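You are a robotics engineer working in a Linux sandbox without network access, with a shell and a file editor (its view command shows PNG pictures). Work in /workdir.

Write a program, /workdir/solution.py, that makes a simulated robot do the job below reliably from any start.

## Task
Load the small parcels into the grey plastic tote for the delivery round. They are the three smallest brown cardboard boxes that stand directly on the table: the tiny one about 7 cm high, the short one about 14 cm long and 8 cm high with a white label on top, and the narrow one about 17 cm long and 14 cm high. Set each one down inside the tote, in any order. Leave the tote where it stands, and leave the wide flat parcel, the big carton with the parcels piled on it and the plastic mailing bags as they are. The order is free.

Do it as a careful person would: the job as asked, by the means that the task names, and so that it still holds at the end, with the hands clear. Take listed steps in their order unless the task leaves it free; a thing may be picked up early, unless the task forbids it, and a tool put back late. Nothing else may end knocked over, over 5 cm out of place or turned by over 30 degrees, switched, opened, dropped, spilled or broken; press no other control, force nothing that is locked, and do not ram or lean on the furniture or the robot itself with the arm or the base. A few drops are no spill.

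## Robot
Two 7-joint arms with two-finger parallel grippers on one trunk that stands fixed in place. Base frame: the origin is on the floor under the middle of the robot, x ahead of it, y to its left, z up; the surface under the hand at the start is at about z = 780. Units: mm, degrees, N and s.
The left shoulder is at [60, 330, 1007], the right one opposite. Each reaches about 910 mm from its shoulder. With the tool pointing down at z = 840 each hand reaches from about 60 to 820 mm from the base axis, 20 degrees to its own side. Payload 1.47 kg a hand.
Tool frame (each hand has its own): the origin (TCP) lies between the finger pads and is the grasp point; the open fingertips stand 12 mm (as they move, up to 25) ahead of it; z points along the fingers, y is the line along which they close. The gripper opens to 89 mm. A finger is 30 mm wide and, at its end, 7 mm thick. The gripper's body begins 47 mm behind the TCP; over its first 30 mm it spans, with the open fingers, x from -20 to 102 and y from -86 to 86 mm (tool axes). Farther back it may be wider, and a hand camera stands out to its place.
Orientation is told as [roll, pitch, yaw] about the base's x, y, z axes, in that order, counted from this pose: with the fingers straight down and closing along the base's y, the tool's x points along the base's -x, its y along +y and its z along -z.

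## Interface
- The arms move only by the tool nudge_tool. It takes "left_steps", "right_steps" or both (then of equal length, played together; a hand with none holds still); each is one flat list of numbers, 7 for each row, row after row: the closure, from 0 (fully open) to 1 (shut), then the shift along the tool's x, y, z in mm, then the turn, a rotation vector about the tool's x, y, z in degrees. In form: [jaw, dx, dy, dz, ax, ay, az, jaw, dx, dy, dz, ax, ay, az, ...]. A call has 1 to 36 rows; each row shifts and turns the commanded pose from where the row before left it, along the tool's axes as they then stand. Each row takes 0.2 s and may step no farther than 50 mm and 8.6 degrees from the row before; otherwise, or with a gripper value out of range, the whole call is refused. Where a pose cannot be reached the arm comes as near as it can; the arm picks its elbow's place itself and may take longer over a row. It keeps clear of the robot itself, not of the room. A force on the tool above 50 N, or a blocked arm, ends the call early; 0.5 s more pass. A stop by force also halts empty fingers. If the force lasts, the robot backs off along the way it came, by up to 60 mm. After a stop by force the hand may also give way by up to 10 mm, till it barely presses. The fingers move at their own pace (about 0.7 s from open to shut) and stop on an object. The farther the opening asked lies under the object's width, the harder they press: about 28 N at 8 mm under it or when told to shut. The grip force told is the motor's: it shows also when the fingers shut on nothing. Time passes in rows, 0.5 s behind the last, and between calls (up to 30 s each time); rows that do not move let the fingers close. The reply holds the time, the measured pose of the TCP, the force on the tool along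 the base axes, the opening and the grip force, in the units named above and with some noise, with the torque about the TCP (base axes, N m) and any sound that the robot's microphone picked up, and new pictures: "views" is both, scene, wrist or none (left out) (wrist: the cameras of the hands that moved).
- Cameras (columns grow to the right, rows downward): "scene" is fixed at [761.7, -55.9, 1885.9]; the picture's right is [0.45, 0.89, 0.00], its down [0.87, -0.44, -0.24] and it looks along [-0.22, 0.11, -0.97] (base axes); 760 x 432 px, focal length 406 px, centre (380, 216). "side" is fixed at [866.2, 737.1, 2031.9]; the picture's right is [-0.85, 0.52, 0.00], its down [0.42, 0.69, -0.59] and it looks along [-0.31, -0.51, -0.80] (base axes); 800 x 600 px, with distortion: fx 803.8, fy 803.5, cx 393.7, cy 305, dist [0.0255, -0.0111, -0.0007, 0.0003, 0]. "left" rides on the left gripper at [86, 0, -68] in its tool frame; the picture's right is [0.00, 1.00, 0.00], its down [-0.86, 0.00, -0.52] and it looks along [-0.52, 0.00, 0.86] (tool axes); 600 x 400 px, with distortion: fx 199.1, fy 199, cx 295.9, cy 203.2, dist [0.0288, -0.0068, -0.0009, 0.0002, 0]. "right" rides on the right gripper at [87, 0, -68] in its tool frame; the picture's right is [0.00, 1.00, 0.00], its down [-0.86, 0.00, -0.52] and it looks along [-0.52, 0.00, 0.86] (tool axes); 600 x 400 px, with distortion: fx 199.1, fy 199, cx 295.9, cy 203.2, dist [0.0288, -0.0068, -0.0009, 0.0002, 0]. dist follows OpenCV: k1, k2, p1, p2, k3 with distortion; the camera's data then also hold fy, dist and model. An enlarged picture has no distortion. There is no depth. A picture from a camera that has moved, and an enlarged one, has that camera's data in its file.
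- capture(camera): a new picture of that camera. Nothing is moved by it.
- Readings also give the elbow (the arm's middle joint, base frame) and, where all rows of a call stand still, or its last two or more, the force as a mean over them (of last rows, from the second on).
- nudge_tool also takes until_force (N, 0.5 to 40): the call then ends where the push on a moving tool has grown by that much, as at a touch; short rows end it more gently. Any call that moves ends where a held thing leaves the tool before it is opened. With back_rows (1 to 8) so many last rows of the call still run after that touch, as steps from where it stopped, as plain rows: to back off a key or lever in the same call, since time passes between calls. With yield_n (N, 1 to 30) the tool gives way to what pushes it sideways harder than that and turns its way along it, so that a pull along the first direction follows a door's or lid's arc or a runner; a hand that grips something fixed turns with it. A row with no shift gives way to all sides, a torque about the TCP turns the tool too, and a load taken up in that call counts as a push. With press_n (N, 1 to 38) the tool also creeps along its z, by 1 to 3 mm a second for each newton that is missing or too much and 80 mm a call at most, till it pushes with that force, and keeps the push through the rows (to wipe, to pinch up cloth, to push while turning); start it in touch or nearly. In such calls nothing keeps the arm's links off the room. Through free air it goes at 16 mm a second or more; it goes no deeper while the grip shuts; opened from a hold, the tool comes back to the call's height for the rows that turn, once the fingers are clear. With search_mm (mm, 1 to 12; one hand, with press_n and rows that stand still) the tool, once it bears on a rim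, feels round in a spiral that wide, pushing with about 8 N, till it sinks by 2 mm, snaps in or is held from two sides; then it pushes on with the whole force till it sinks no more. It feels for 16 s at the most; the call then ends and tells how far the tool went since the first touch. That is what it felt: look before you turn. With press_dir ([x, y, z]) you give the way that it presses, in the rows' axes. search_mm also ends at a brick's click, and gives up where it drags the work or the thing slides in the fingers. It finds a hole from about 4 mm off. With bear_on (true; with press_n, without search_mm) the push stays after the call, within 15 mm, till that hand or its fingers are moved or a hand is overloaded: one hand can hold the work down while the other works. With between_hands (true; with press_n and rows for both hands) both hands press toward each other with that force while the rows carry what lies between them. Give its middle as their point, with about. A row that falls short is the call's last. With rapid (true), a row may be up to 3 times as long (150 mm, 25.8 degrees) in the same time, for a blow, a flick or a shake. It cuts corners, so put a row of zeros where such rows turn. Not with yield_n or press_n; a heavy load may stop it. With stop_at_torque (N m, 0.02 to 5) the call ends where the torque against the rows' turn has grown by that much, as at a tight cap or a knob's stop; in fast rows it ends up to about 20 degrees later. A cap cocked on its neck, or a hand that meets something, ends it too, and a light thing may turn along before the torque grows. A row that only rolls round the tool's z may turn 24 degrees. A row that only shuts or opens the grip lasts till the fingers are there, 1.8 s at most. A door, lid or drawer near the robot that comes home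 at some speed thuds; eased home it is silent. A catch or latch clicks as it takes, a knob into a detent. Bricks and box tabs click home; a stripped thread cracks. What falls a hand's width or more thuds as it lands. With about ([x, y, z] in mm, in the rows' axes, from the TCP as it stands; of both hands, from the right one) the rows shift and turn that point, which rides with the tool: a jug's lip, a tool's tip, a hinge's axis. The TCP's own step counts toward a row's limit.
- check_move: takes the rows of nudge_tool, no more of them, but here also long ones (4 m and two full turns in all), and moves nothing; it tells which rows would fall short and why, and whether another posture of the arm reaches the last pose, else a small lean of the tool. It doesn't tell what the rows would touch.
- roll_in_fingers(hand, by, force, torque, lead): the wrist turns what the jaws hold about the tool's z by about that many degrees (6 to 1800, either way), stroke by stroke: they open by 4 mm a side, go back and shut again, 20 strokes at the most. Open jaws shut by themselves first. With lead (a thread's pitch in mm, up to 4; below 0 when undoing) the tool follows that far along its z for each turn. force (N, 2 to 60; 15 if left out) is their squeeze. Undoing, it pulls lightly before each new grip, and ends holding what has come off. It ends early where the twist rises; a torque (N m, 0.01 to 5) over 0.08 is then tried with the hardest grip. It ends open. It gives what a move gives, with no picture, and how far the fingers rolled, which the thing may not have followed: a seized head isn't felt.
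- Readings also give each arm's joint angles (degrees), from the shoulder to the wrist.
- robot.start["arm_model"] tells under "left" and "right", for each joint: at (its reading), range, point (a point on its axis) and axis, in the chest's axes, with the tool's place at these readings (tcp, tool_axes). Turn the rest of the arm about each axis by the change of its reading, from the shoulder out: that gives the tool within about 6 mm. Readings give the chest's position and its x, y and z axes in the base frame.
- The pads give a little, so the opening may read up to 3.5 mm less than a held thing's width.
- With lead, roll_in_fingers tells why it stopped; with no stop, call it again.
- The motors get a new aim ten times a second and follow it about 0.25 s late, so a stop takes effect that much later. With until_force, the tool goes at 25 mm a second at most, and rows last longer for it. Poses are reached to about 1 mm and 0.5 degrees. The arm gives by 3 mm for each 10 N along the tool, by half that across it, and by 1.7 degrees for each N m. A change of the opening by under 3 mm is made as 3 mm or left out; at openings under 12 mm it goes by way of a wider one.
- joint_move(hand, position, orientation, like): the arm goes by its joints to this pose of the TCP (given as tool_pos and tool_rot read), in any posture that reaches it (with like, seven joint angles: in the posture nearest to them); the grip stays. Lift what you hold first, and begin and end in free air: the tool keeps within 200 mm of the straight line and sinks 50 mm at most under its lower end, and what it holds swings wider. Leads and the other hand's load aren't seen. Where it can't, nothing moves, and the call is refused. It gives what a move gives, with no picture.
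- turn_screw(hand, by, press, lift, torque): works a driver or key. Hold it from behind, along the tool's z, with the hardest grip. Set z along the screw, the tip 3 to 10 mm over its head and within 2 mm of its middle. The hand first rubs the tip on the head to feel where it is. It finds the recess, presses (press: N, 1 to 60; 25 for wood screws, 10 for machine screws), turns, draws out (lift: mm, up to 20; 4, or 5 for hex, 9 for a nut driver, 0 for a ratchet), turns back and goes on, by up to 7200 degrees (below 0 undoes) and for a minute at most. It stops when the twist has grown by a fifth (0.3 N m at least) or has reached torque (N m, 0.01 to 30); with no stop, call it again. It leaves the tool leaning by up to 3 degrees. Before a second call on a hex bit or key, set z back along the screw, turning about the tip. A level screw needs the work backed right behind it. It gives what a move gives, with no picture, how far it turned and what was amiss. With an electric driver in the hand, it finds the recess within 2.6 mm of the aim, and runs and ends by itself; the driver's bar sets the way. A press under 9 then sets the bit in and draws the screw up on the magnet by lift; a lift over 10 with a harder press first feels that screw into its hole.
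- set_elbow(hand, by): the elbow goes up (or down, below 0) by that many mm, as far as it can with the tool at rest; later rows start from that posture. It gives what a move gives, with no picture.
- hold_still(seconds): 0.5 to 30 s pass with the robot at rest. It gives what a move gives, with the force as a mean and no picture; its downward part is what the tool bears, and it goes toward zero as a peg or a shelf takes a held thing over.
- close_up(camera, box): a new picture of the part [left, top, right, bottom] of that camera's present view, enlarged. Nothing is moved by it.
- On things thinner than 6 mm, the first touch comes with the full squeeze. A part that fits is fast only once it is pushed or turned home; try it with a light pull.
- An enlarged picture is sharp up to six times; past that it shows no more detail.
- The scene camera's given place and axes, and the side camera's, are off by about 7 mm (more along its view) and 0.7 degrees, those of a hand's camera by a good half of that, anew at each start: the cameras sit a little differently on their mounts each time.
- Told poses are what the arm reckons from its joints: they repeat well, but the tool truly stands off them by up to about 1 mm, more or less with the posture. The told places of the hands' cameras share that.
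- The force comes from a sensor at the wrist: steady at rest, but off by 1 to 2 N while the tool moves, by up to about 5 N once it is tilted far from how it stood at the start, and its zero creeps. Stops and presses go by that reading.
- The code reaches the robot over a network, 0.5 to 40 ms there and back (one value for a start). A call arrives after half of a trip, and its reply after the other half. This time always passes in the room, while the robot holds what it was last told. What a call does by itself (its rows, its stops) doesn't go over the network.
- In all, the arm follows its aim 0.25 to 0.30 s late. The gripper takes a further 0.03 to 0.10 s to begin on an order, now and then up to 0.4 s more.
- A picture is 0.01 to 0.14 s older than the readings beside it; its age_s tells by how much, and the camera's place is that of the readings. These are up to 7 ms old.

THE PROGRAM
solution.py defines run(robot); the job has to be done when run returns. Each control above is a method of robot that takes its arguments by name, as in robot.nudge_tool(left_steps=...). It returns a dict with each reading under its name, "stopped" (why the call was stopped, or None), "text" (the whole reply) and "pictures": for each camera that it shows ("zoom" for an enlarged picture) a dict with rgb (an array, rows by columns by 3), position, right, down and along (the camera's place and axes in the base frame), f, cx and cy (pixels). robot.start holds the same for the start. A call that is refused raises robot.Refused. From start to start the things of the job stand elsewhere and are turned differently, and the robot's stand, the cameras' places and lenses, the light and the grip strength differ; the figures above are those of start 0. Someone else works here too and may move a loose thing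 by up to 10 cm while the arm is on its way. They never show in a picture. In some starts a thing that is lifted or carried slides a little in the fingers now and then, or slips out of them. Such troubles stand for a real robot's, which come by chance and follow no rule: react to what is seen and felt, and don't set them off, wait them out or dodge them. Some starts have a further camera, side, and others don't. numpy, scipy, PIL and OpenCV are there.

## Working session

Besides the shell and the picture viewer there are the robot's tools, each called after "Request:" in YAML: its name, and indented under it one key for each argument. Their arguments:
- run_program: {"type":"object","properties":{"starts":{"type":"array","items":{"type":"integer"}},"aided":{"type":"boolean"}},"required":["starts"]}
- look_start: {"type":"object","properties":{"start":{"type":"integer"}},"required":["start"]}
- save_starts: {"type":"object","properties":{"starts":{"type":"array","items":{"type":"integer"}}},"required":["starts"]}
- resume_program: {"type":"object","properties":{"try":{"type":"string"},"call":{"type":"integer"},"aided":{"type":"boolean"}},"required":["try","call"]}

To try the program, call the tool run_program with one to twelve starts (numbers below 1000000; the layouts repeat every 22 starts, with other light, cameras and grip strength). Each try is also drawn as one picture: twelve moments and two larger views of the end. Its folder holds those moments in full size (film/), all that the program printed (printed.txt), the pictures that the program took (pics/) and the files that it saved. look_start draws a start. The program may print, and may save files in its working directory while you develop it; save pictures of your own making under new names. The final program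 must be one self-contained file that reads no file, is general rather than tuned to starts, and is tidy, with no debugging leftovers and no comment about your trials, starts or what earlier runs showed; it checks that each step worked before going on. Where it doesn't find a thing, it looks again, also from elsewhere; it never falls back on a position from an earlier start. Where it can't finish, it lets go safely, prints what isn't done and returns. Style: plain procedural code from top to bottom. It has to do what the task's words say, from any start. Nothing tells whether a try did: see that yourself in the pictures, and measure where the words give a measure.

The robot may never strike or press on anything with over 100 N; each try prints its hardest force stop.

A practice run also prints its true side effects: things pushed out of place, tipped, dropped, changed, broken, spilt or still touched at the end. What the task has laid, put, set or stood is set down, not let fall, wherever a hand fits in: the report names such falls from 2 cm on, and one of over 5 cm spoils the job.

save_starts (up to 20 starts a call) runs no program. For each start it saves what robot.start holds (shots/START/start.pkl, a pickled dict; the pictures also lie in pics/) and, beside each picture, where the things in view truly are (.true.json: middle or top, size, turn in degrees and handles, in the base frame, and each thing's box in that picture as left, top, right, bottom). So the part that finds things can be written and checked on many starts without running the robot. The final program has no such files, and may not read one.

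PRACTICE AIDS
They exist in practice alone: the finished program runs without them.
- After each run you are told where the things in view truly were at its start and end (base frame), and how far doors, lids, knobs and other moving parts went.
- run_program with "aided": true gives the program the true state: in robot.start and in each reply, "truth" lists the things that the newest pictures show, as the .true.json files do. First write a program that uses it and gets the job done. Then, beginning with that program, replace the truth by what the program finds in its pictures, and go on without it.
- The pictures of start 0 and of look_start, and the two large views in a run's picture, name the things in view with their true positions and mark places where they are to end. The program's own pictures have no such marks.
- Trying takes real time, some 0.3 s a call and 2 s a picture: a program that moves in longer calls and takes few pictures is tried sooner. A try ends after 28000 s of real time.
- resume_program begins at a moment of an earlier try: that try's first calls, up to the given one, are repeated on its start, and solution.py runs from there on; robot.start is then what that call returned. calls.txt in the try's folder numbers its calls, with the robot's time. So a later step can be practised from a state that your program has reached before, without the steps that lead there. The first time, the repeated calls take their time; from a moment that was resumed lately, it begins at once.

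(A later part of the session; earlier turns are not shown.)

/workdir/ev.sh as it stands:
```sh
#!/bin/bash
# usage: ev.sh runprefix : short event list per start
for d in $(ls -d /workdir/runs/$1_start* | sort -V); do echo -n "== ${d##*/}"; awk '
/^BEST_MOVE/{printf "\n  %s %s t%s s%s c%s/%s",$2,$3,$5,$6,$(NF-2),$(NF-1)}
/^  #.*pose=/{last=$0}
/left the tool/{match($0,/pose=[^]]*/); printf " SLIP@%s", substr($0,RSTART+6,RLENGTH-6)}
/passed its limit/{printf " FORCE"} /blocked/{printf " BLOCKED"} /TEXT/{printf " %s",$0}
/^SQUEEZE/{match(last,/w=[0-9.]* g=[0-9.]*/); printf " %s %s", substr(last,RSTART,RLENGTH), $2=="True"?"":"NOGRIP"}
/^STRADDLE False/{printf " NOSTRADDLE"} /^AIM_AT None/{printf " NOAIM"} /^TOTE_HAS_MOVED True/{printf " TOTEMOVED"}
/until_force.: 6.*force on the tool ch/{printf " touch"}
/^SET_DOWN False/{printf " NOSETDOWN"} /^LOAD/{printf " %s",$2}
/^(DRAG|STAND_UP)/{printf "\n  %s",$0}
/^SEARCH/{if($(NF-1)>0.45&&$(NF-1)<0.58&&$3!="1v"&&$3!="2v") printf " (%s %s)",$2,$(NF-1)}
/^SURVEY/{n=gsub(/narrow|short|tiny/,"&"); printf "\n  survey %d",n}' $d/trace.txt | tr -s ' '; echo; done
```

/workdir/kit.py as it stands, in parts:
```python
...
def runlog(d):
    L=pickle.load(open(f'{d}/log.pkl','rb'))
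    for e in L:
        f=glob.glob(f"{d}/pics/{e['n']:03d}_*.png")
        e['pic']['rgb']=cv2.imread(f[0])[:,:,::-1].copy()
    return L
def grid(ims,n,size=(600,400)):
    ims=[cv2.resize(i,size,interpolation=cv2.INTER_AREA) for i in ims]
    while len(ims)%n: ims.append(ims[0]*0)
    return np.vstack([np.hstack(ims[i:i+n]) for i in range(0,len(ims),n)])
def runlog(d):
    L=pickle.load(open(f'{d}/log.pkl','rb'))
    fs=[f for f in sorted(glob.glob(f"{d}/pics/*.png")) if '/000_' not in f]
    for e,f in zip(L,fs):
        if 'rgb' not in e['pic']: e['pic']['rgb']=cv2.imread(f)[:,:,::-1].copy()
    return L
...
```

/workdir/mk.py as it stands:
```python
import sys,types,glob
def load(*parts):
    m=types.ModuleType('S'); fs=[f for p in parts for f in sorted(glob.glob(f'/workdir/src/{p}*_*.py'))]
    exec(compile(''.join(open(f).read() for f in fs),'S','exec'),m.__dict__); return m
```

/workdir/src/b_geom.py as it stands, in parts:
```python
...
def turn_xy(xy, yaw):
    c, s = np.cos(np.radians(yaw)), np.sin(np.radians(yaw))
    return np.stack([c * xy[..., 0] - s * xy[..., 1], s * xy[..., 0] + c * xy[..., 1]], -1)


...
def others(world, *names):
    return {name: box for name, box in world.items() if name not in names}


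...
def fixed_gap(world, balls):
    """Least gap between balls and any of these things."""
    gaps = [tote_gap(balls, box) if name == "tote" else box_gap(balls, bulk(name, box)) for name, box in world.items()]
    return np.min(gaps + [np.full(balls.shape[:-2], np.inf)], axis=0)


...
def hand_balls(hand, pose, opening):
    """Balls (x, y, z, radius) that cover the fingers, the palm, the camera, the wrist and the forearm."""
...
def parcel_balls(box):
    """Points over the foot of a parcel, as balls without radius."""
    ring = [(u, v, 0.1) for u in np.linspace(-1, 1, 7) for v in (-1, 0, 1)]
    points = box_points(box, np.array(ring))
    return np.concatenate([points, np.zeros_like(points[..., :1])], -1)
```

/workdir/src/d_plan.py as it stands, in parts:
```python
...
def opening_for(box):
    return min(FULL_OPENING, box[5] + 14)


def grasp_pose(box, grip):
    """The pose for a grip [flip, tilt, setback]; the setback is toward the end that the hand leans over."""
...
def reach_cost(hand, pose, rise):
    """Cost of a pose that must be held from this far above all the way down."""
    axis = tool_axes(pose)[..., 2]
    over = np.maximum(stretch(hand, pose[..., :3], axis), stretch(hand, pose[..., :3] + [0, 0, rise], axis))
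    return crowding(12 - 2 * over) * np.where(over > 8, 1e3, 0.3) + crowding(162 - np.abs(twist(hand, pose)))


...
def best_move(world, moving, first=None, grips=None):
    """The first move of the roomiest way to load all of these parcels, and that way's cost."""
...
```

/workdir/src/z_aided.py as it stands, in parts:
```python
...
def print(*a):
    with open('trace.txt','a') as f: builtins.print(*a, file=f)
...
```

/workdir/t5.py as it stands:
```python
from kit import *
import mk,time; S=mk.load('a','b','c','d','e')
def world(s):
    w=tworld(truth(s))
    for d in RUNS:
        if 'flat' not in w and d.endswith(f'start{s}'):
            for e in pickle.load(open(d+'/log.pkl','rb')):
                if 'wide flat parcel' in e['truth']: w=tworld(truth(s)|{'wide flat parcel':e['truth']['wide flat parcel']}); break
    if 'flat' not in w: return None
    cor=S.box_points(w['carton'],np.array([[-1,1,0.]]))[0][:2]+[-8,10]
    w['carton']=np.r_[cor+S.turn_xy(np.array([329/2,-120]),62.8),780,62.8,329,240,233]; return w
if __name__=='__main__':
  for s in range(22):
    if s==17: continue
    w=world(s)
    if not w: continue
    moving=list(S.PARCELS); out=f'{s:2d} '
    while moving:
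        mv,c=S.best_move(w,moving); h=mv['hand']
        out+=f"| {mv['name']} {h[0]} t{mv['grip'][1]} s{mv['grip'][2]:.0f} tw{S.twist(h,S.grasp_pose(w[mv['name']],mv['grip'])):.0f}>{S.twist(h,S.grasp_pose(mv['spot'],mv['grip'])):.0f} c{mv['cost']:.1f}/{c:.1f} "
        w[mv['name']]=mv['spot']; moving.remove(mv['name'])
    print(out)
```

```bash
cd /workdir && cat > t6.py <<'E'
from t5 import *
for s in (3,7,11,15):
    w=world(s); moving=list(S.PARCELS)
    while moving:
        mv,c=S.best_move(w,moving); h=mv['hand']; rest=S.others(w,*moving); p=S.grasp_pose(mv['spot'],mv['grip'])
        hb=S.hand_balls(h,p,S.opening_for(mv['spot'])); pb=S.parcel_balls(mv['spot'])
        print(s,mv['name'],S.turn_xy(mv['spot'][:2]-w['tote'][:2],-w['tote'][3]).round(),round(mv['spot'][3]-w['tote'][3]),round(mv['cost'],1),{n:(round(S.fixed_gap({n:b},hb)),round(S.fixed_gap({n:b},pb))) for n,b in rest.items() if n not in('flat','carton')},S.reach_cost(h,p,150).round(1))
        w[mv['name']]=mv['spot']; moving.remove(mv['name'])
E
python t6.py
```

```text
3 tiny [-120.  -36.] 0 11.6 {'tote': (12, 12)} 0.0
3 short [ 84. -48.] 270 1.4 {'tiny': (82, 112), 'tote': (11, 13)} 0.0
3 narrow [-24.  12.] 90 4.5 {'tiny': (21, 6), 'short': (15, 26), 'tote': (16, 36)} 0.0
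7 tiny [120. -36.] 180 11.6 {'tote': (12, 12)} 0.0
7 short [-84. -12.] 90 1.8 {'tiny': (83, 112), 'tote': (11, 50)} 0.0
7 narrow [ 24. -36.] 90 4.7 {'tiny': (21, 6), 'short': (15, 26), 'tote': (44, 12)} 0.0
11 short [-72. -12.] 270 1.0 {'tote': (23, 49)} 0.0
11 tiny [72. 60.] 270 1.0 {'short': (22, 69), 'tote': (12, 22)} 0.0
11 narrow [ 60. -36.] 0 4.7 {'tiny': (21, 6), 'short': (75, 6), 'tote': (9, 38)} 0.0
15 tiny [-84. -60.] 270 1.0 {'tote': (12, 22)} 0.0
15 short [ 72. -36.] 270 0.4 {'tiny': (55, 80), 'tote': (23, 26)} 0.0
15 narrow [-84.  36.] 180 4.7 {'tiny': (21, 6), 'short': (72, 30), 'tote': (9, 14)} 0.0
```

Request:
run_program:
  starts: [44,45,46,47,48,49,50,51]

```text
start 44: the program ran to its end; ended at 261 s after 89 calls; force stops 0; side effects: none; picture: runs/010_start44/film.png
truly, at the start (base frame, mm): narrow parcel middle [683.0, 187.0, 849.0], turned 94.0 degrees; tote top [400.0, -250.0, 784.0], turned -90.0 degrees; short parcel middle [658.0, -91.0, 822.0], turned -73.0 degrees; tiny parcel middle [822.0, -148.0, 813.0], turned -111.0 degrees; tote box middle [400.0, -250.0, 870.0], turned -90.0 degrees; right elastic cord middle [426.0, 731.0, 744.0]
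truly, at the end (base frame, mm): narrow parcel middle [438.0, -176.0, 853.0], turned 0.0 degrees; tote top [400.0, -250.0, 784.0], turned -90.0 degrees; short parcel middle [366.0, -322.0, 826.0], turned -90.0 degrees; tiny parcel middle [332.0, -167.0, 817.0], turned 1.0 degrees
All three parcels are in the tote.

start 45: the program ran to its end; ended at 414 s after 143 calls; force stops 0; side effects: none; picture: runs/010_start45/film.png
truly, at the start (base frame, mm): narrow parcel middle [581.0, 231.0, 849.0], turned -138.0 degrees; tote top [400.0, -200.0, 784.0], turned -90.0 degrees; short parcel middle [730.0, 10.0, 822.0], turned -101.0 degrees; tiny parcel middle [653.0, -120.0, 813.0], turned -169.0 degrees; tote box middle [400.0, -200.0, 870.0], turned -90.0 degrees; right elastic cord middle [426.0, 782.0, 744.0]
truly, at the end (base frame, mm): narrow parcel middle [437.0, -124.0, 853.0], turned -180.0 degrees; tote top [400.0, -200.0, 784.0], turned -90.0 degrees; short parcel middle [424.0, -269.0, 826.0], turned -90.0 degrees; tiny parcel middle [342.0, -138.0, 817.0], turned -180.0 degrees
All three parcels are in the tote.

start 46: the program ran to its end; ended at 247 s after 87 calls; force stops 0; side effects: none; picture: runs/010_start46/film.png
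truly, at the start (base frame, mm): narrow parcel middle [614.0, 140.0, 849.0], turned 93.0 degrees; tote top [411.0, -343.0, 784.0], turned 2.0 degrees; short parcel middle [467.0, -72.0, 822.0], turned 77.0 degrees; tiny parcel middle [822.0, -198.0, 813.0], turned -111.0 degrees; tote box middle [411.0, -343.0, 870.0], turned 2.0 degrees; right elastic cord middle [426.0, 681.0, 744.0]
truly, at the end (base frame, mm): narrow parcel middle [341.0, -382.0, 853.0], turned 92.0 degrees; tote top [411.0, -343.0, 784.0], turned 2.0 degrees; short parcel middle [484.0, -339.0, 826.0], turned 1.0 degrees; tiny parcel middle [325.0, -275.0, 817.0], turned -88.0 degrees; tote box middle [411.0, -343.0, 870.0], turned 2.0 degrees
All three parcels are in the tote.

start 47: the program ran to its end; ended at 252 s after 87 calls; force stops 0; side effects: none; picture: runs/010_start47/film.png
truly, at the start (base frame, mm): narrow parcel middle [584.0, 130.0, 849.0], turned -76.0 degrees; tote top [400.0, -200.0, 784.0], turned -90.0 degrees; short parcel middle [647.0, -25.0, 822.0], turned 49.0 degrees; tiny parcel middle [822.0, -98.0, 813.0], turned -111.0 degrees; tote box middle [400.0, -200.0, 870.0], turned -90.0 degrees; right elastic cord middle [426.0, 781.0, 744.0]
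truly, at the end (base frame, mm): narrow parcel middle [436.0, -126.0, 853.0], turned -180.0 degrees; tote top [400.0, -200.0, 784.0], turned -90.0 degrees; short parcel middle [366.0, -271.0, 826.0], turned 90.0 degrees; tiny parcel middle [332.0, -114.0, 817.0], turned 0.0 degrees
All three parcels are in the tote.

start 48: the program ran to its end; ended at 261 s after 88 calls; force stops 0; side effects: none; picture: runs/010_start48/film.png
truly, at the start (base frame, mm): narrow parcel middle [527.0, 175.0, 849.0], turned 163.0 degrees; tote top [376.0, -171.0, 784.0], turned 81.0 degrees; short parcel middle [758.0, 16.0, 822.0], turned -90.0 degrees; tiny parcel middle [776.0, -130.0, 813.0], turned 29.0 degrees; tote box middle [376.0, -171.0, 870.0], turned 81.0 degrees; wide flat parcel middle [776.0, -285.0, 811.0], turned -98.0 degrees
truly, at the end (base frame, mm): narrow parcel middle [331.0, -249.0, 853.0], turned 82.0 degrees; tote top [376.0, -171.0, 784.0], turned 81.0 degrees; short parcel middle [343.0, -79.0, 826.0], turned 81.0 degrees; tiny parcel middle [425.0, -179.0, 817.0], turned 171.0 degrees
All three parcels are in the tote.

start 49: the program ran to its end; ended at 248 s after 87 calls; force stops 0; side effects: none; picture: runs/010_start49/film.png
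truly, at the start (base frame, mm): narrow parcel middle [598.0, 156.0, 849.0], turned -48.0 degrees; tote top [400.0, -200.0, 784.0], turned -90.0 degrees; short parcel middle [655.0, -49.0, 822.0], turned -65.0 degrees; tiny parcel middle [822.0, -98.0, 813.0], turned -111.0 degrees; tote box middle [400.0, -200.0, 870.0], turned -90.0 degrees; right elastic cord middle [426.0, 781.0, 744.0]; wide flat parcel middle [776.0, -285.0, 811.0], turned -98.0 degrees
truly, at the end (base frame, mm): narrow parcel middle [437.0, -113.0, 853.0], turned 0.0 degrees; tote top [400.0, -200.0, 784.0], turned -90.0 degrees; short parcel middle [401.0, -271.0, 826.0], turned -90.0 degrees; tiny parcel middle [332.0, -114.0, 817.0], turned 0.0 degrees
All three parcels are in the tote.

start 50: the program ran to its end; ended at 243 s after 87 calls; force stops 0; side effects: none; picture: runs/010_start50/film.png
truly, at the start (base frame, mm): narrow parcel middle [600.0, 107.0, 849.0], turned -5.0 degrees; tote top [400.0, -250.0, 784.0], turned -90.0 degrees; short parcel middle [753.0, -143.0, 822.0], turned 172.0 degrees; tiny parcel middle [620.0, -178.0, 813.0], turned 177.0 degrees; tote box middle [400.0, -250.0, 870.0], turned -90.0 degrees
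truly, at the end (base frame, mm): narrow parcel middle [439.0, -160.0, 853.0], turned 0.0 degrees; tote top [400.0, -250.0, 784.0], turned -90.0 degrees; short parcel middle [377.0, -318.0, 826.0], turned 90.0 degrees; tiny parcel middle [329.0, -186.0, 817.0], turned -180.0 degrees
All three parcels are in the tote.

start 51: the program ran to its end; ended at 973 s after 295 calls; force stops 0; side effects: parcel ink was dropped, not set down; tiny parcel was let fall 22 cm into its place; picture: runs/010_start51/film.png
truly, at the start (base frame, mm): narrow parcel middle [513.0, 79.0, 849.0], turned -130.0 degrees; tote top [400.0, -250.0, 784.0], turned -90.0 degrees; short parcel middle [686.0, 1.0, 822.0], turned 7.0 degrees; tiny parcel middle [822.0, -148.0, 813.0], turned -111.0 degrees; tote box middle [400.0, -250.0, 870.0], turned -90.0 degrees
truly, at the end (base frame, mm): narrow parcel middle [377.0, -320.0, 853.0], turned -90.0 degrees; tote top [400.0, -250.0, 784.0], turned -90.0 degrees; short parcel middle [372.0, -167.0, 826.0], turned -1.0 degrees; tiny parcel middle [449.0, -187.0, 834.0], turned -150.0 degrees
All three parcels are in the tote.
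```

```bash
cd /workdir && ./ev.sh 010
```

```text
== 010_start44
 survey 3
 short right t0.0, s0.0] c0.1/14.6 w=82.0 g=10.9 True
 tiny right t40.0, s20.0] c12.1/14.5 w=68.0 g=19.7 True
 narrow left t0.0, s0.0] c2.2/2.2 w=80.0 g=20.6 True
 survey 3
== 010_start45
 survey 3
 tiny right t0.0, s0.0] c1.2/9.0 w=69.6 g=15.9 SLIP@651.7, -119.7, 968.9, 10.9, 0.7 False
 survey 3
 short left t15.0, s0.0] c1.2/8.9 w=81.2 g=16.4 True
 tiny right t0.0, s0.0] c1.1/7.6 w=68.4 g=16.9 True
 narrow left t0.0, s0.0] c3.5/3.5 w=80.0 g=16.6 SLIP@582.6, 228.9, 1048.4, -47.9, -0.2 False (narrow 0.48)
 survey 3
 narrow left t0.0, s0.0] c9.6/9.6 w=80.0 g=16.3 True (narrow 0.55)
 survey 3
== 010_start46
 survey 3
 short right t0.0, s0.0] c0.2/13.3 w=81.8 g=16.9 True
 tiny right t30.0, s20.0] c9.7/13.1 w=68.0 g=18.9 True
 narrow right t15.0, s0.0] c3.2/3.2 w=79.9 g=16.6 True (tiny 0.52)
 survey 3
== 010_start47
 survey 3
 tiny right t35.0, s20.0] c23.7/26.8 w=68.0 g=17.5 True
 short right t0.0, s0.0] c0.3/2.6 w=81.6 g=10.9 True
 narrow left t0.0, s0.0] c2.3/2.3 w=80.0 g=18.1 True
 survey 3
== 010_start48
 survey 3
 short right t25.0, s0.0] c3.4/14.7 w=81.6 g=10.3 True
 tiny right t10.0, s0.0] c6.0/9.0 w=68.0 g=19.8 True
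 narrow left t0.0, s0.0] c2.7/2.7 w=80.0 g=20.9 True
 survey 3
== 010_start49
 survey 3
 tiny right t35.0, s20.0] c10.6/13.3 w=68.0 g=17.7 True
 short right t0.0, s0.0] c0.1/2.4 w=82.1 g=9.7 True
 narrow left t0.0, s0.0] c2.3/2.3 w=79.9 g=17.8 True
 survey 3
== 010_start50
 survey 3
 short right t15.0, s0.0] c1.5/12.9 w=81.3 g=16.2 True
 tiny right t0.0, s-10.0] c2.0/4.4 w=69.2 g=16.6 True
 narrow left t0.0, s0.0] c2.2/2.2 w=80.1 g=16.7 True
 survey 3
== 010_start51
 survey 3
 tiny right t35.0, s20.0] c14.6/18.0 touch NOAIM False (carton 0.56)
 survey 3
 tiny right t35.0, s20.0] c13.6/17.2 touch NOAIM False (carton 0.53)
 survey 3
 tiny right t35.0, s20.0] c8.4/11.9 touch NOAIM False (carton 0.56)
 survey 3
 tiny right t35.0, s20.0] c12.3/19.3 touch NOAIM False
 survey 3
 tiny right t35.0, s20.0] c14.0/17.3 touch NOAIM False (carton 0.55)
 survey 3
 tiny right t35.0, s20.0] c8.4/11.9 touch NOAIM False (carton 0.56)
 survey 3
 tiny right t35.0, s20.0] c13.1/20.1 touch NOAIM False (carton 0.54)
 survey 3
 tiny right t35.0, s20.0] c9.3/12.6 touch NOAIM False (carton 0.57)
 survey 3
 tiny right t35.0, s20.0] c14.7/18.0 touch NOAIM False (carton 0.56)
 survey 3
 tiny right t35.0, s20.0] c14.4/17.8 w=68.0 g=18.0 SLIP@815.8, -165.1, 1088.0, 68.6, 39.9 False (carton 0.56) (tiny 0.49) (tiny 0.56)
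 survey 3
 narrow right t0.0, s0.0] c0.3/4.7 w=80.0 g=17.1 True
 short left t5.0, s0.0] c0.7/4.1 w=82.8 g=9.2 True
 tiny right t35.0, s6.8] c3.3/3.3 w=66.0 g=18.4 SLIP@467.6, -164.7, 1129.8, -0.3, 34.8 TEXT ['heard: thud'] False
 survey 3
 tiny left t0.0, s0.0] c1.9/1.9 NOAIM False
```

```bash
cd /workdir && T=runs/010_start51/trace.txt; grep -B6 -A1 'AIM_AT' $T | grep -v '^--\|pic' | cut -c1-230 | sed 's/ T=\[[^]]*\]//' | sed -n '1,16p;50,75p'; grep 'SURVEY' $T | cut -c1-420; tail -32 $T | cut -c1-200 | grep -v 'pic\|stop=$'
```

```text
SURVEY {'tote': [402, -249, 780, 90, 400, 300, 180], 'flat': [777, -334, 780, -8, 206, 146, 62], 'carton': [1052, -72, 780, 63, 329, 240, 233], 'narrow': [514, 79, 780, 140, 168, 80, 139], 'short': [687, 2, 780, 97, 142, 83, 85], 
BEST_MOVE tiny right [0.0, 35.0, 20.0] [330.5, -164.8, 784.0, 179.9, 100.0, 68.0, 66.0] 14.6 18.0 2.0s
  #14 [60.3] right n=3 {} pose=[419.9, -249.7, 1200.1, 0.0, 24.9] w=82.0 g=0.0 F=[0.2, 0.0, 0.1] q=[13, -36, 2, 119, -5, 73, 16] stop=
  #15 [64.7] right n=19 {} pose=[817.5, -167.5, 1061.2, 68.7, 39.2] w=82.0 g=0.1 F=[0.4, -0.1, 0.0] q=[8, 57, -19, 29, 52, 76, -75] stop=
  #16 [65.8] right n=0 {'hand': 'right', 'by': 200} pose=[817.5, -167.3, 1061.6, 68.7, 39.2] w=82.0 g=0.0 F=[0.3, 0.3, -0.3] q=[6, 56, -9, 30, 42, 74, -74] stop=
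  #17 [69.1] right n=12 {'until_force': 6} pose=[817.6, -167.9, 1005.9, 68.9, 37.5] w=82.0 g=0.4 F=[-0.4, -0.2, 1.2] q=[5, 61, -8, 28, 42, 75, -73] stop=row 8 (right hand): the force on the tool changed by 
AIM_AT None 0.0s
  #18 [71.1] right n=7 {} pose=[817.5, -167.1, 1054.8, 68.8, 40.7] w=82.0 g=0.0 F=[0.3, 0.1, -0.5] q=[4, 58, -7, 28, 42, 75, -73] stop=
SURVEY {'tote': [402, -249, 780, 90, 400, 300, 180], 'flat': [776, -334, 780, 172, 206, 146, 62], 'carton': [1053, -72, 780, 62, 329, 240, 233], 'narrow': [514, 79, 780, 140, 168, 80, 139], 'short': [687, 1, 780, 97, 142, 83, 85],
BEST_MOVE tiny right [0.0, 35.0, 20.0] [330.7, -164.6, 784.0, 179.7, 100.0, 68.0, 66.0] 13.6 17.2 1.8s
  #34 [129.2] right n=3 {} pose=[419.7, -250.8, 1199.6, 0.1, 25.1] w=82.0 g=0.0 F=[0.0, 0.0, 0.4] q=[-14, -40, 18, 119, 11, 74, 2] stop=
  #35 [133.5] right n=19 {} pose=[816.4, -165.2, 1059.3, 68.6, 39.2] w=82.0 g=0.1 F=[0.0, -0.1, 0.0] q=[2, 53, 6, 36, 30, 70, -72] stop=
  #36 [134.4] right n=0 {'hand': 'right', 'by': 200} pose=[816.4, -165.2, 1059.3, 68.6, 39.2] w=82.0 g=0.0 F=[0.1, -0.2, 0.0] q=[2, 53, 6, 36, 30, 70, -72] stop=
  #37 [137.8] right n=12 {'until_force': 6} pose=[818.2, -168.3, 1004.4, 68.6, 37.9] w=82.4 g=0.7 F=[-0.9, -2.0, 2.0] q=[1, 58, 6, 34, 29, 70, -72] stop=row 8 (right hand): the force on the tool changed by 
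AIM_AT None 0.0s
  #38 [139.7] right n=7 {} pose=[817.7, -165.9, 1053.1, 68.9, 40.6] w=82.0 g=0.1 F=[-0.3, 0.2, -0.1] q=[0, 58, 10, 29, 27, 73, -70] stop=
BEST_MOVE tiny right [0.0, 35.0, 20.0] [365.8, -369.0, 784.0, 269.8, 100.0, 68.0, 66.0] 13.1 20.1 1.9s
  #134 [472.1] right n=3 {} pose=[420.1, -249.2, 1200.4, 0.0, 24.7] w=82.0 g=0.1 F=[0.0, 0.2, 0.3] q=[-81, -69, 33, 114, 56, 105, -36] stop=
  #135 [476.5] right n=19 {} pose=[817.1, -166.6, 1061.5, 68.8, 39.4] w=82.0 g=0.1 F=[0.2, 0.1, 0.2] q=[-162, -63, 116, 31, 92, 86, -79] stop=
  #136 [478.1] right n=0 {'hand': 'right', 'by': 200} pose=[817.8, -167.3, 1061.6, 68.8, 39.4] w=82.0 g=0.0 F=[0.3, -0.4, 0.5] q=[-175, -55, 175, 33, 40, 72, -74] stop=
  #137 [481.5] right n=12 {'until_force': 6} pose=[818.4, -167.2, 1006.2, 69.0, 37.5] w=82.0 g=0.7 F=[-1.1, -1.2, 1.7] q=[-174, -63, 165, 25, 48, 77, -73] stop=row 8 (right hand): the force on the tool chan
AIM_AT None 0.0s
  #138 [483.4] right n=7 {} pose=[818.0, -166.1, 1054.9, 69.0, 40.8] w=82.0 g=0.1 F=[-0.3, 0.0, -0.2] q=[-171, -60, 151, 27, 63, 80, -76] stop=
SURVEY {'tote': [402, -249, 780, 90, 400, 300, 180], 'flat': [776, -334, 780, -8, 206, 146, 62], 'carton': [1057, -73, 780, 64, 329, 240, 233], 'narrow': [514, 79, 780, 140, 168, 80, 139], 'short': [687, 2, 780, 97, 142, 83, 85], 
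BEST_MOVE tiny right [0.0, 35.0, 20.0] [330.4, -164.9, 784.0, 179.8, 100.0, 68.0, 66.0] 9.3 12.6 2.5s
  #154 [541.6] right n=3 {} pose=[420.1, -251.7, 1200.4, 0.2, 24.9] w=82.0 g=0.1 F=[0.0, -0.1, 0.3] q=[-126, 41, 159, 118, -28, 80, 35] stop=
  #155 [546.0] right n=19 {} pose=[816.1, -166.3, 1061.1, 69.3, 39.1] w=82.0 g=0.1 F=[0.3, -0.2, -0.3] q=[-14, 63, 65, 35, -27, 70, -58] stop=
  #156 [547.2] right n=0 {'hand': 'right', 'by': 200} pose=[816.7, -166.4, 1061.8, 69.4, 39.1] w=82.0 g=0.0 F=[-0.3, -0.1, -0.2] q=[-9, 58, 41, 35, -3, 68, -64] stop=
  #157 [550.5] right n=12 {'until_force': 6} pose=[816.6, -167.0, 1006.4, 69.3, 37.4] w=82.0 g=0.4 F=[-1.0, -0.4, 1.6] q=[-7, 63, 40, 30, -3, 71, -63] stop=row 8 (right hand): the force on the tool changed by
AIM_AT None 0.0s
  #158 [552.5] right n=7 {} pose=[816.5, -165.8, 1054.7, 68.9, 40.8] w=82.0 g=0.0 F=[-0.1, 0.1, -0.3] q=[-10, 58, 42, 35, -1, 68, -64] stop=
SURVEY {'tote': [402, -249, 780, 90, 400, 300, 180], 'flat': [776, -334, 780, -8, 206, 146, 62], 'carton': [1053, -73, 780, 63, 329, 240, 233], 'narrow': [514, 78, 780, 140, 168, 80, 139], 'short': [687, 2, 780, 97, 142, 83, 85], 
BEST_MOVE tiny right [0.0, 35.0, 20.0] [330.4, -164.8, 784.0, 179.8, 100.0, 68.0, 66.0] 14.7 18.0 2.5s
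  #174 [610.5] right n=3 {} pose=[419.8, -249.7, 1199.8, 0.2, 25.2] w=82.0 g=0.1 F=[0.0, 0.0, 0.0] q=[-70, -63, 34, 115, 49, 97, -31] stop=
  #175 [614.9] right n=19 {} pose=[816.3, -167.1, 1059.3, 68.7, 39.1] w=82.0 g=0.1 F=[-0.3, -0.2, 0.1] q=[-164, -61, 126, 30, 83, 84, -78] stop=
  #176 [616.0] right n=0 {'hand': 'right', 'by': 200} pose=[815.8, -167.8, 1059.6, 68.7, 39.1] w=82.0 g=0.1 F=[-0.2, -0.4, -0.2] q=[-166, -58, 140, 32, 70, 80, -78] stop=
  #177 [619.4] right n=12 {'until_force': 6} pose=[817.5, -166.2, 1005.0, 68.4, 37.4] w=82.0 g=0.2 F=[-1.5, 0.0, 2.1] q=[-168, -65, 140, 26, 71, 82, -75] stop=row 8 (right hand): the force on the tool chang
AIM_AT None 0.0s
  #178 [621.3] right n=7 {} pose=[816.9, -165.9, 1053.3, 68.4, 40.5] w=82.0 g=0.1 F=[-0.4, -0.1, -0.4] q=[-170, -62, 140, 25, 72, 82, -75] stop=
  #197 [689.5] right n=12 {'until_force': 6} pose=[816.3, -165.7, 975.7, 68.9, 36.0] w=81.6 g=0.0 F=[-2.3, 1.0, 0.2] q=[-10, 64, 44, 36, -8, 68, -62] stop=
SEARCH tiny 1v [821.6, -147.4, 780.0, 69.3, 100.0, 68.0, 66.0] 0.82 0.3s
  #199 [694.8] right n=13 {'until_force': 6} pose=[815.0, -166.8, 878.0, 69.0, 35.0] w=82.0 g=0.0 F=[-0.1, -0.5, 0.0] q=[-13, 67, 43, 48, -8, 57, -64] stop=
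SURVEY {'tote': [402, -249, 780, 90, 400, 300, 180], 'flat': [777, -334, 780, -8, 206, 146, 62], 'carton': [1052, -72, 780, 63, 329, 240, 233], 'narrow': [514, 79, 780, 140, 168, 80, 139], 'short': [687, 2, 780, 97, 142, 83, 85], 'tiny': [824, -148, 780, 69, 100, 68, 66]} cams {'left': [-7.1, 0.6, 11.2], 'right': [1.5, 2.7, 2.9], 'scene': [-1.0, -3.6, 0.0]} 32.5s
SURVEY {'tote': [402, -249, 780, 90, 400, 300, 180], 'flat': [776, -334, 780, 172, 206, 146, 62], 'carton': [1053, -72, 780, 62, 329, 240, 233], 'narrow': [514, 79, 780, 140, 168, 80, 139], 'short': [687, 1, 780, 97, 142, 83, 85], 'tiny': [824, -148, 780, 69, 100, 68, 66]} cams {'left': [-7.1, 0.6, 11.2], 'right': [1.5, 2.7, 2.9], 'scene': [-1.0, -3.6, 0.0]} 32.3s
SURVEY {'tote': [402, -249, 780, 90, 400, 300, 180], 'flat': [777, -334, 780, -8, 206, 146, 62], 'carton': [1057, -72, 780, 64, 329, 240, 233], 'narrow': [514, 79, 780, 140, 168, 80, 139], 'short': [687, 1, 780, 97, 142, 83, 85], 'tiny': [823, -148, 780, 69, 100, 68, 66]} cams {'left': [-7.1, 0.6, 11.2], 'right': [1.5, 2.7, 2.9], 'scene': [-1.0, -3.6, 0.0]} 30.0s
SURVEY {'tote': [402, -249, 780, 90, 400, 300, 180], 'flat': [777, -334, 780, -8, 206, 146, 62], 'carton': [1053, -72, 780, 62, 329, 240, 233], 'narrow': [514, 79, 780, 140, 168, 80, 139], 'short': [687, 2, 780, 97, 142, 83, 85], 'tiny': [824, -147, 780, 69, 100, 68, 66]} cams {'left': [-7.1, 0.6, 11.2], 'right': [1.5, 2.7, 2.9], 'scene': [-1.0, -3.6, 0.0]} 35.5s
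SURVEY {'tote': [402, -249, 780, 90, 400, 300, 180], 'flat': [776, -334, 780, -8, 206, 146, 62], 'carton': [1053, -72, 780, 62, 329, 240, 233], 'narrow': [514, 79, 780, 140, 168, 80, 139], 'short': [687, 2, 780, 97, 142, 83, 85], 'tiny': [824, -147, 780, 69, 100, 68, 66]} cams {'left': [-7.1, 0.6, 11.2], 'right': [1.5, 2.7, 2.9], 'scene': [-1.0, -3.6, 0.0]} 32.3s
SURVEY {'tote': [402, -249, 780, 90, 400, 300, 180], 'flat': [777, -334, 780, 172, 206, 146, 62], 'carton': [1058, -72, 780, 64, 329, 240, 233], 'narrow': [514, 78, 780, 140, 168, 80, 139], 'short': [687, 2, 780, 97, 142, 83, 85], 'tiny': [824, -148, 780, 69, 100, 68, 66]} cams {'left': [-7.1, 0.6, 11.2], 'right': [1.5, 2.7, 2.9], 'scene': [-1.0, -3.6, 0.0]} 33.1s
SURVEY {'tote': [402, -249, 780, 90, 400, 300, 180], 'flat': [776, -334, 780, 172, 206, 146, 62], 'carton': [1053, -73, 780, 62, 329, 240, 233], 'narrow': [514, 78, 780, 140, 168, 80, 139], 'short': [687, 2, 780, 97, 142, 83, 85], 'tiny': [824, -148, 780, 69, 100, 68, 66]} cams {'left': [-7.1, 0.6, 11.2], 'right': [1.5, 2.7, 2.9], 'scene': [-1.0, -3.6, 0.0]} 34.5s
SURVEY {'tote': [402, -249, 780, 90, 400, 300, 180], 'flat': [776, -334, 780, -8, 206, 146, 62], 'carton': [1057, -73, 780, 64, 329, 240, 233], 'narrow': [514, 79, 780, 140, 168, 80, 139], 'short': [687, 2, 780, 97, 142, 83, 85], 'tiny': [823, -148, 780, 70, 100, 68, 66]} cams {'left': [-7.1, 0.6, 11.2], 'right': [1.5, 2.7, 2.9], 'scene': [-1.0, -3.6, 0.0]} 34.8s
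SURVEY {'tote': [402, -249, 780, 90, 400, 300, 180], 'flat': [776, -334, 780, -8, 206, 146, 62], 'carton': [1053, -73, 780, 63, 329, 240, 233], 'narrow': [514, 78, 780, 140, 168, 80, 139], 'short': [687, 2, 780, 97, 142, 83, 85], 'tiny': [823, -148, 780, 69, 100, 68, 66]} cams {'left': [-7.1, 0.6, 11.2], 'right': [1.5, 2.7, 2.9], 'scene': [-1.0, -3.6, 0.0]} 35.4s
SURVEY {'tote': [402, -249, 780, 90, 400, 300, 180], 'flat': [776, -334, 780, -8, 206, 146, 62], 'carton': [1053, -73, 780, 62, 329, 240, 233], 'narrow': [514, 78, 780, 141, 168, 80, 139], 'short': [687, 2, 780, 97, 142, 83, 85], 'tiny': [823, -148, 780, 69, 100, 68, 66]} cams {'left': [-7.1, 0.6, 11.2], 'right': [1.5, 2.7, 2.9], 'scene': [-1.0, -3.6, 0.0]} 41.4s
SURVEY {'tote': [402, -249, 780, 90, 400, 300, 180], 'flat': [776, -334, 780, -8, 206, 146, 62], 'carton': [1054, -73, 780, 62, 329, 240, 233], 'narrow': [514, 78, 780, 140, 168, 80, 139], 'short': [687, 1, 780, 97, 142, 83, 85], 'tiny': [819, -127, 780, 150, 68, 66, 100]} cams {'left': [-7.1, 0.6, 11.2], 'right': [1.5, 2.7, 2.9], 'scene': [-1.0, -3.6, 0.0]} 53.6s
SURVEY {'tote': [402, -249, 780, 90, 400, 300, 180], 'flat': [776, -334, 780, 172, 206, 146, 62], 'carton': [1052, -74, 780, 63, 329, 240, 233], 'narrow': [380, -323, 784, 180, 168, 80, 139], 'short': [373, -166, 784, 89, 142, 83, 85], 'tiny': [453, -188, 784, 0, 68, 66, 100]} cams {'left': [-7.1, 0.6, 11.2], 'right': [1.5, 2.7, 2.9], 'scene': [-1.0, -3.6, 0.0]} 28.1s
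SEARCH tote 5v [401.9, -249.3, 780.0, 89.9, 400.0, 300.0, 180.0] 0.81 5.3s
SEARCH flat 5v [776.2, -334.1, 780.0, 172.2, 206.0, 146.0, 62.0] 0.85 5.6s
SEARCH carton 5v [1051.6, -73.5, 780.0, 62.5, 329.0, 240.0, 233.0] 0.63 2.7s
SEARCH narrow 5v [379.7, -322.7, 784.0, 180.1, 168.0, 80.0, 139.0] 0.67 1.6s
SEARCH short 5v [373.3, -166.4, 784.0, 88.5, 142.0, 83.0, 85.0] 0.71 1.2s
SEARCH tiny 5v [200.7, -651.1, 780.0, 89.7, 100.0, 68.0, 66.0] 0.36 4.0s
SEARCH tiny 5v [452.3, -184.0, 784.0, 90.5, 100.0, 66.0, 68.0] 0.44 3.7s
SEARCH tiny 5v [452.7, -187.6, 784.0, -0.3, 68.0, 66.0, 100.0] 0.68 3.3s
SURVEY {'tote': [402, -249, 780, 90, 400, 300, 180], 'flat': [776, -334, 780, 172, 206, 146, 62], 'carton': [1052, -74, 780, 63, 329, 240, 233], 'narrow': [380, -323, 784, 180, 168, 80, 139], 'short':
BEST_MOVE tiny left [180.0, 0.0, 0.0] [462.1, -177.5, 784.0, 359.9, 68.0, 66.0, 100.0] 1.9 1.9 0.3s
SEARCH tiny 1v [449.4, -187.9, 784.0, 89.5, 68.0, 66.0, 100.0] 0.77 0.2s
AIM_AT None 0.3s
LOAD False 0.4s
```

View /workdir/runs/010_start51/film.png

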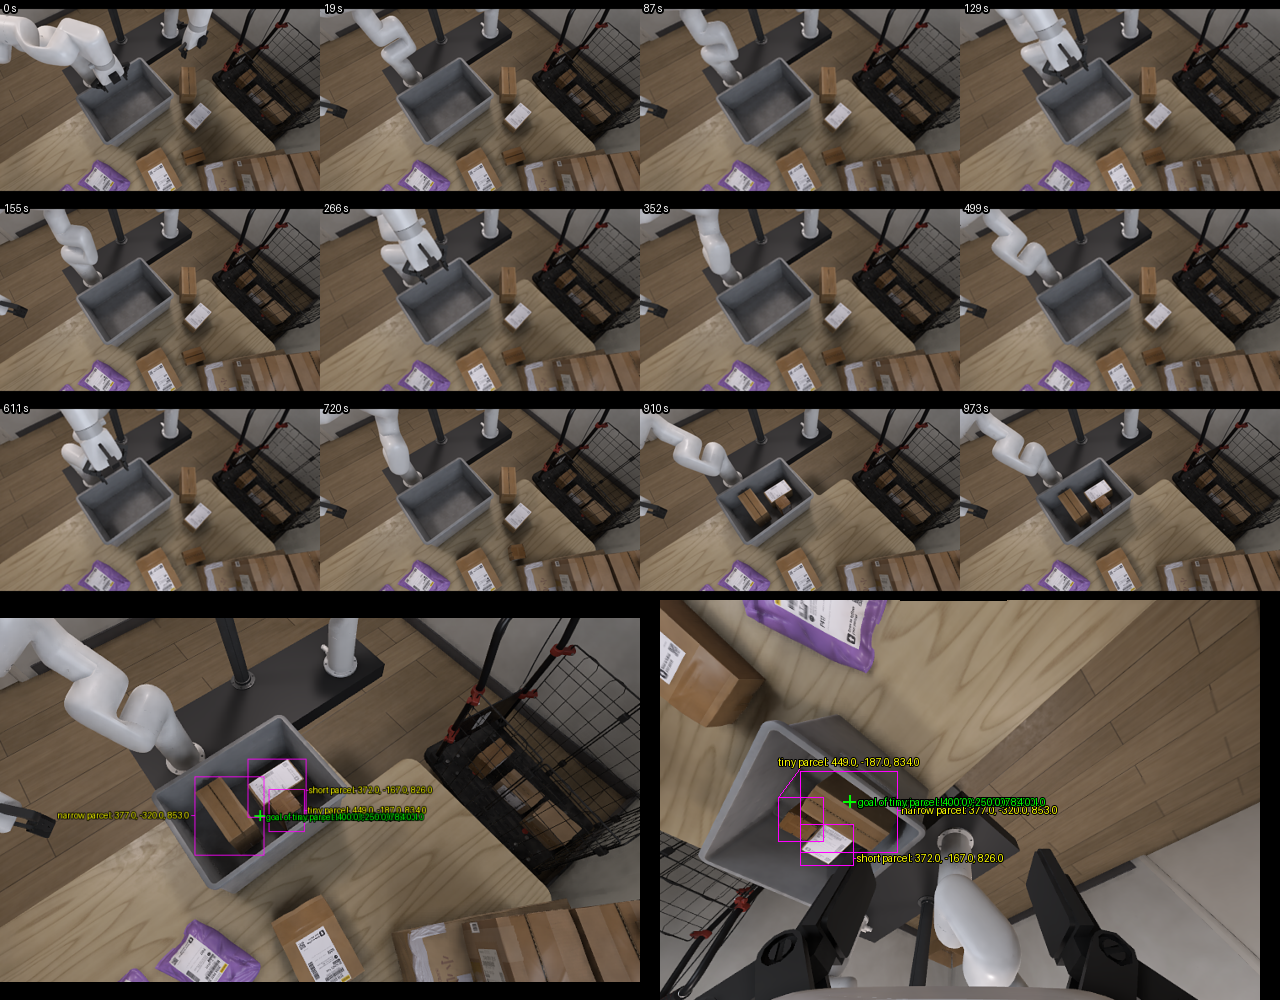

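```bash
cd /workdir && for s in 45 50 48; do grep -A16 'AIM_AT.*68.0, 66.0' runs/010_start$s/trace.txt | grep -v 'pic\|SEARCH\|TOTE' | cut -c1-190 | sed 's/ q=.*//' | head -10; echo; done; cat > q3.py <<'E'
from kit import *
L=runlog('runs/008_start10'); ims=[]
for e in L:
    if e['tag'] in('shut_tiny','held_tiny','surveyL'): ims.append(np.clip(e['pic']['rgb'].astype(float)**0.6*10,0,255).astype(np.uint8)[130:400,100:500])
cv2.imwrite('my/a.png',grid(ims[:3],2,(960,648))[:,:,::-1])
E
python q3.py
```

```text
AIM_AT [651.9, -120.6, 780.0, 10.8, 100.0, 68.0, 66.0] 0.5s
  #21 [70.5] right n=4 {'until_force': 6} pose=[652.0, -120.4, 878.3, 10.9, -0.3] w=82.0 g=0.1 F=[0.1, 0.0, 0.0] T=[-0.01, 0.01, 0.0]
  #22 [75.3] right n=21 {'until_force': 6} pose=[652.1, -120.3, 809.1, 10.9, 0.3] w=82.0 g=0.0 F=[0.1, 0.0, 0.0] T=[0.0, 0.02, 0.0]
STRADDLE True 0.0s
  #23 [76.9] right n=3 {} pose=[652.2, -120.5, 809.4, 10.9, 0.3] w=69.6 g=15.9 F=[-0.6, -0.2, 1.3] T=[-0.06, 0.17, 0.01]
SQUEEZE True 0.0s
  #24 [78.4] right n=12 {} pose=[651.7, -119.7, 968.9, 10.9, 0.7] w=65.6 g=0.1 F=[-0.1, -0.5, 0.4] T=[0.05, 0.0, -0.01]
DELIVER None 0.0s
  #25 [79.8] right n=3 {} pose=[651.6, -119.6, 968.7, 10.9, 0.5] w=82.4 g=0.0 F=[0.1, -0.2, -0.1] T=[0.02, 0.01, 0.0]
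  #26 [81.8] right n=7 {} pose=[651.6, -119.8, 1019.0, 10.9, 0.7] w=82.4 g=0.1 F=[0.1, -0.1, -0.2] T=[0.01, 0.02, -0.01]

AIM_AT [621.7, -178.2, 780.0, -3.1, 100.0, 68.0, 66.0] 0.7s
  #41 [119.5] right n=4 {'until_force': 6} pose=[631.6, -178.3, 878.2, -3.1, -0.2] w=81.9 g=0.0 F=[0.2, 0.0, -0.3] T=[0.0, 0.03, 0.0]
  #42 [124.2] right n=21 {'until_force': 6} pose=[631.8, -178.3, 809.4, -3.1, -0.2] w=81.9 g=0.0 F=[0.1, -0.2, 0.0] T=[0.02, 0.03, 0.0]
STRADDLE True 0.0s
  #43 [126.2] right n=3 {} pose=[631.9, -178.5, 809.9, -3.1, -0.2] w=69.2 g=16.6 F=[0.4, -0.2, -0.3] T=[0.05, 0.02, -0.02]
SQUEEZE True 0.0s
  #44 [129.1] right n=12 {} pose=[631.7, -178.2, 1078.5, -3.1, -0.2] w=69.2 g=16.4 F=[0.0, -0.2, -1.0] T=[0.03, -0.01, 0.0]
  #45 [132.1] right n=12 {} pose=[340.4, -186.5, 1078.5, -0.5, 0.2] w=69.2 g=16.2 F=[-0.2, 0.1, -0.9] T=[-0.01, -0.05, -0.01]
  #48 [143.1] right n=14 {'until_force': 6} pose=[340.9, -186.4, 858.8, 0.0, 0.2] w=69.2 g=15.6 F=[0.1, 0.0, -0.8] T=[0.0, 0.0, 0.0]
  #49 [147.5] right n=25 {'until_force': 5} pose=[340.9, -186.0, 814.3, -0.0, -0.2] w=68.9 g=15.7 F=[0.4, 0.0, -1.0] T=[0.01, 0.04, 0.0]

AIM_AT [776.4, -130.0, 780.0, 29.3, 100.0, 68.0, 66.0] 0.6s
  #41 [124.5] right n=4 {'until_force': 6} pose=[776.1, -130.1, 878.0, 28.9, 9.8] w=82.0 g=0.1 F=[0.0, 0.0, 0.0] T=[0.0, -0.01, 0.01]
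  #42 [128.8] right n=19 {'until_force': 6} pose=[775.3, -130.3, 814.6, 29.4, 9.7] w=82.0 g=0.0 F=[-0.1, 0.0, 0.3] T=[0.0, -0.02, 0.0]
STRADDLE True 0.0s
  #43 [134.8] right n=3 {} pose=[775.2, -130.3, 814.6, 29.4, 9.7] w=68.0 g=5.7 F=[-0.2, 0.0, 0.2] T=[-0.01, -0.01, -0.01]
  #44 [136.1] right n=3 {} pose=[775.2, -130.3, 814.7, 29.4, 9.7] w=68.0 g=19.8 F=[-0.6, 0.0, 0.4] T=[-0.03, 0.03, 0.0]
SQUEEZE True 0.0s
  #45 [139.1] right n=12 {} pose=[775.1, -131.3, 1083.1, 29.1, 21.4] w=68.0 g=20.4 F=[0.0, -0.1, -1.0] T=[0.0, -0.01, 0.01]
  #46 [144.0] right n=22 {} pose=[425.9, -177.6, 1083.5, 171.4, 9.7] w=68.0 g=20.0 F=[0.0, 0.4, -1.0] T=[-0.07, 0.01, 0.01]
  #49 [154.7] right n=15 {'until_force': 6} pose=[424.1, -177.9, 862.8, 171.4, 10.0] w=68.0 g=20.6 F=[-0.3, 0.3, -1.1] T=[-0.04, -0.03, 0.0]
```

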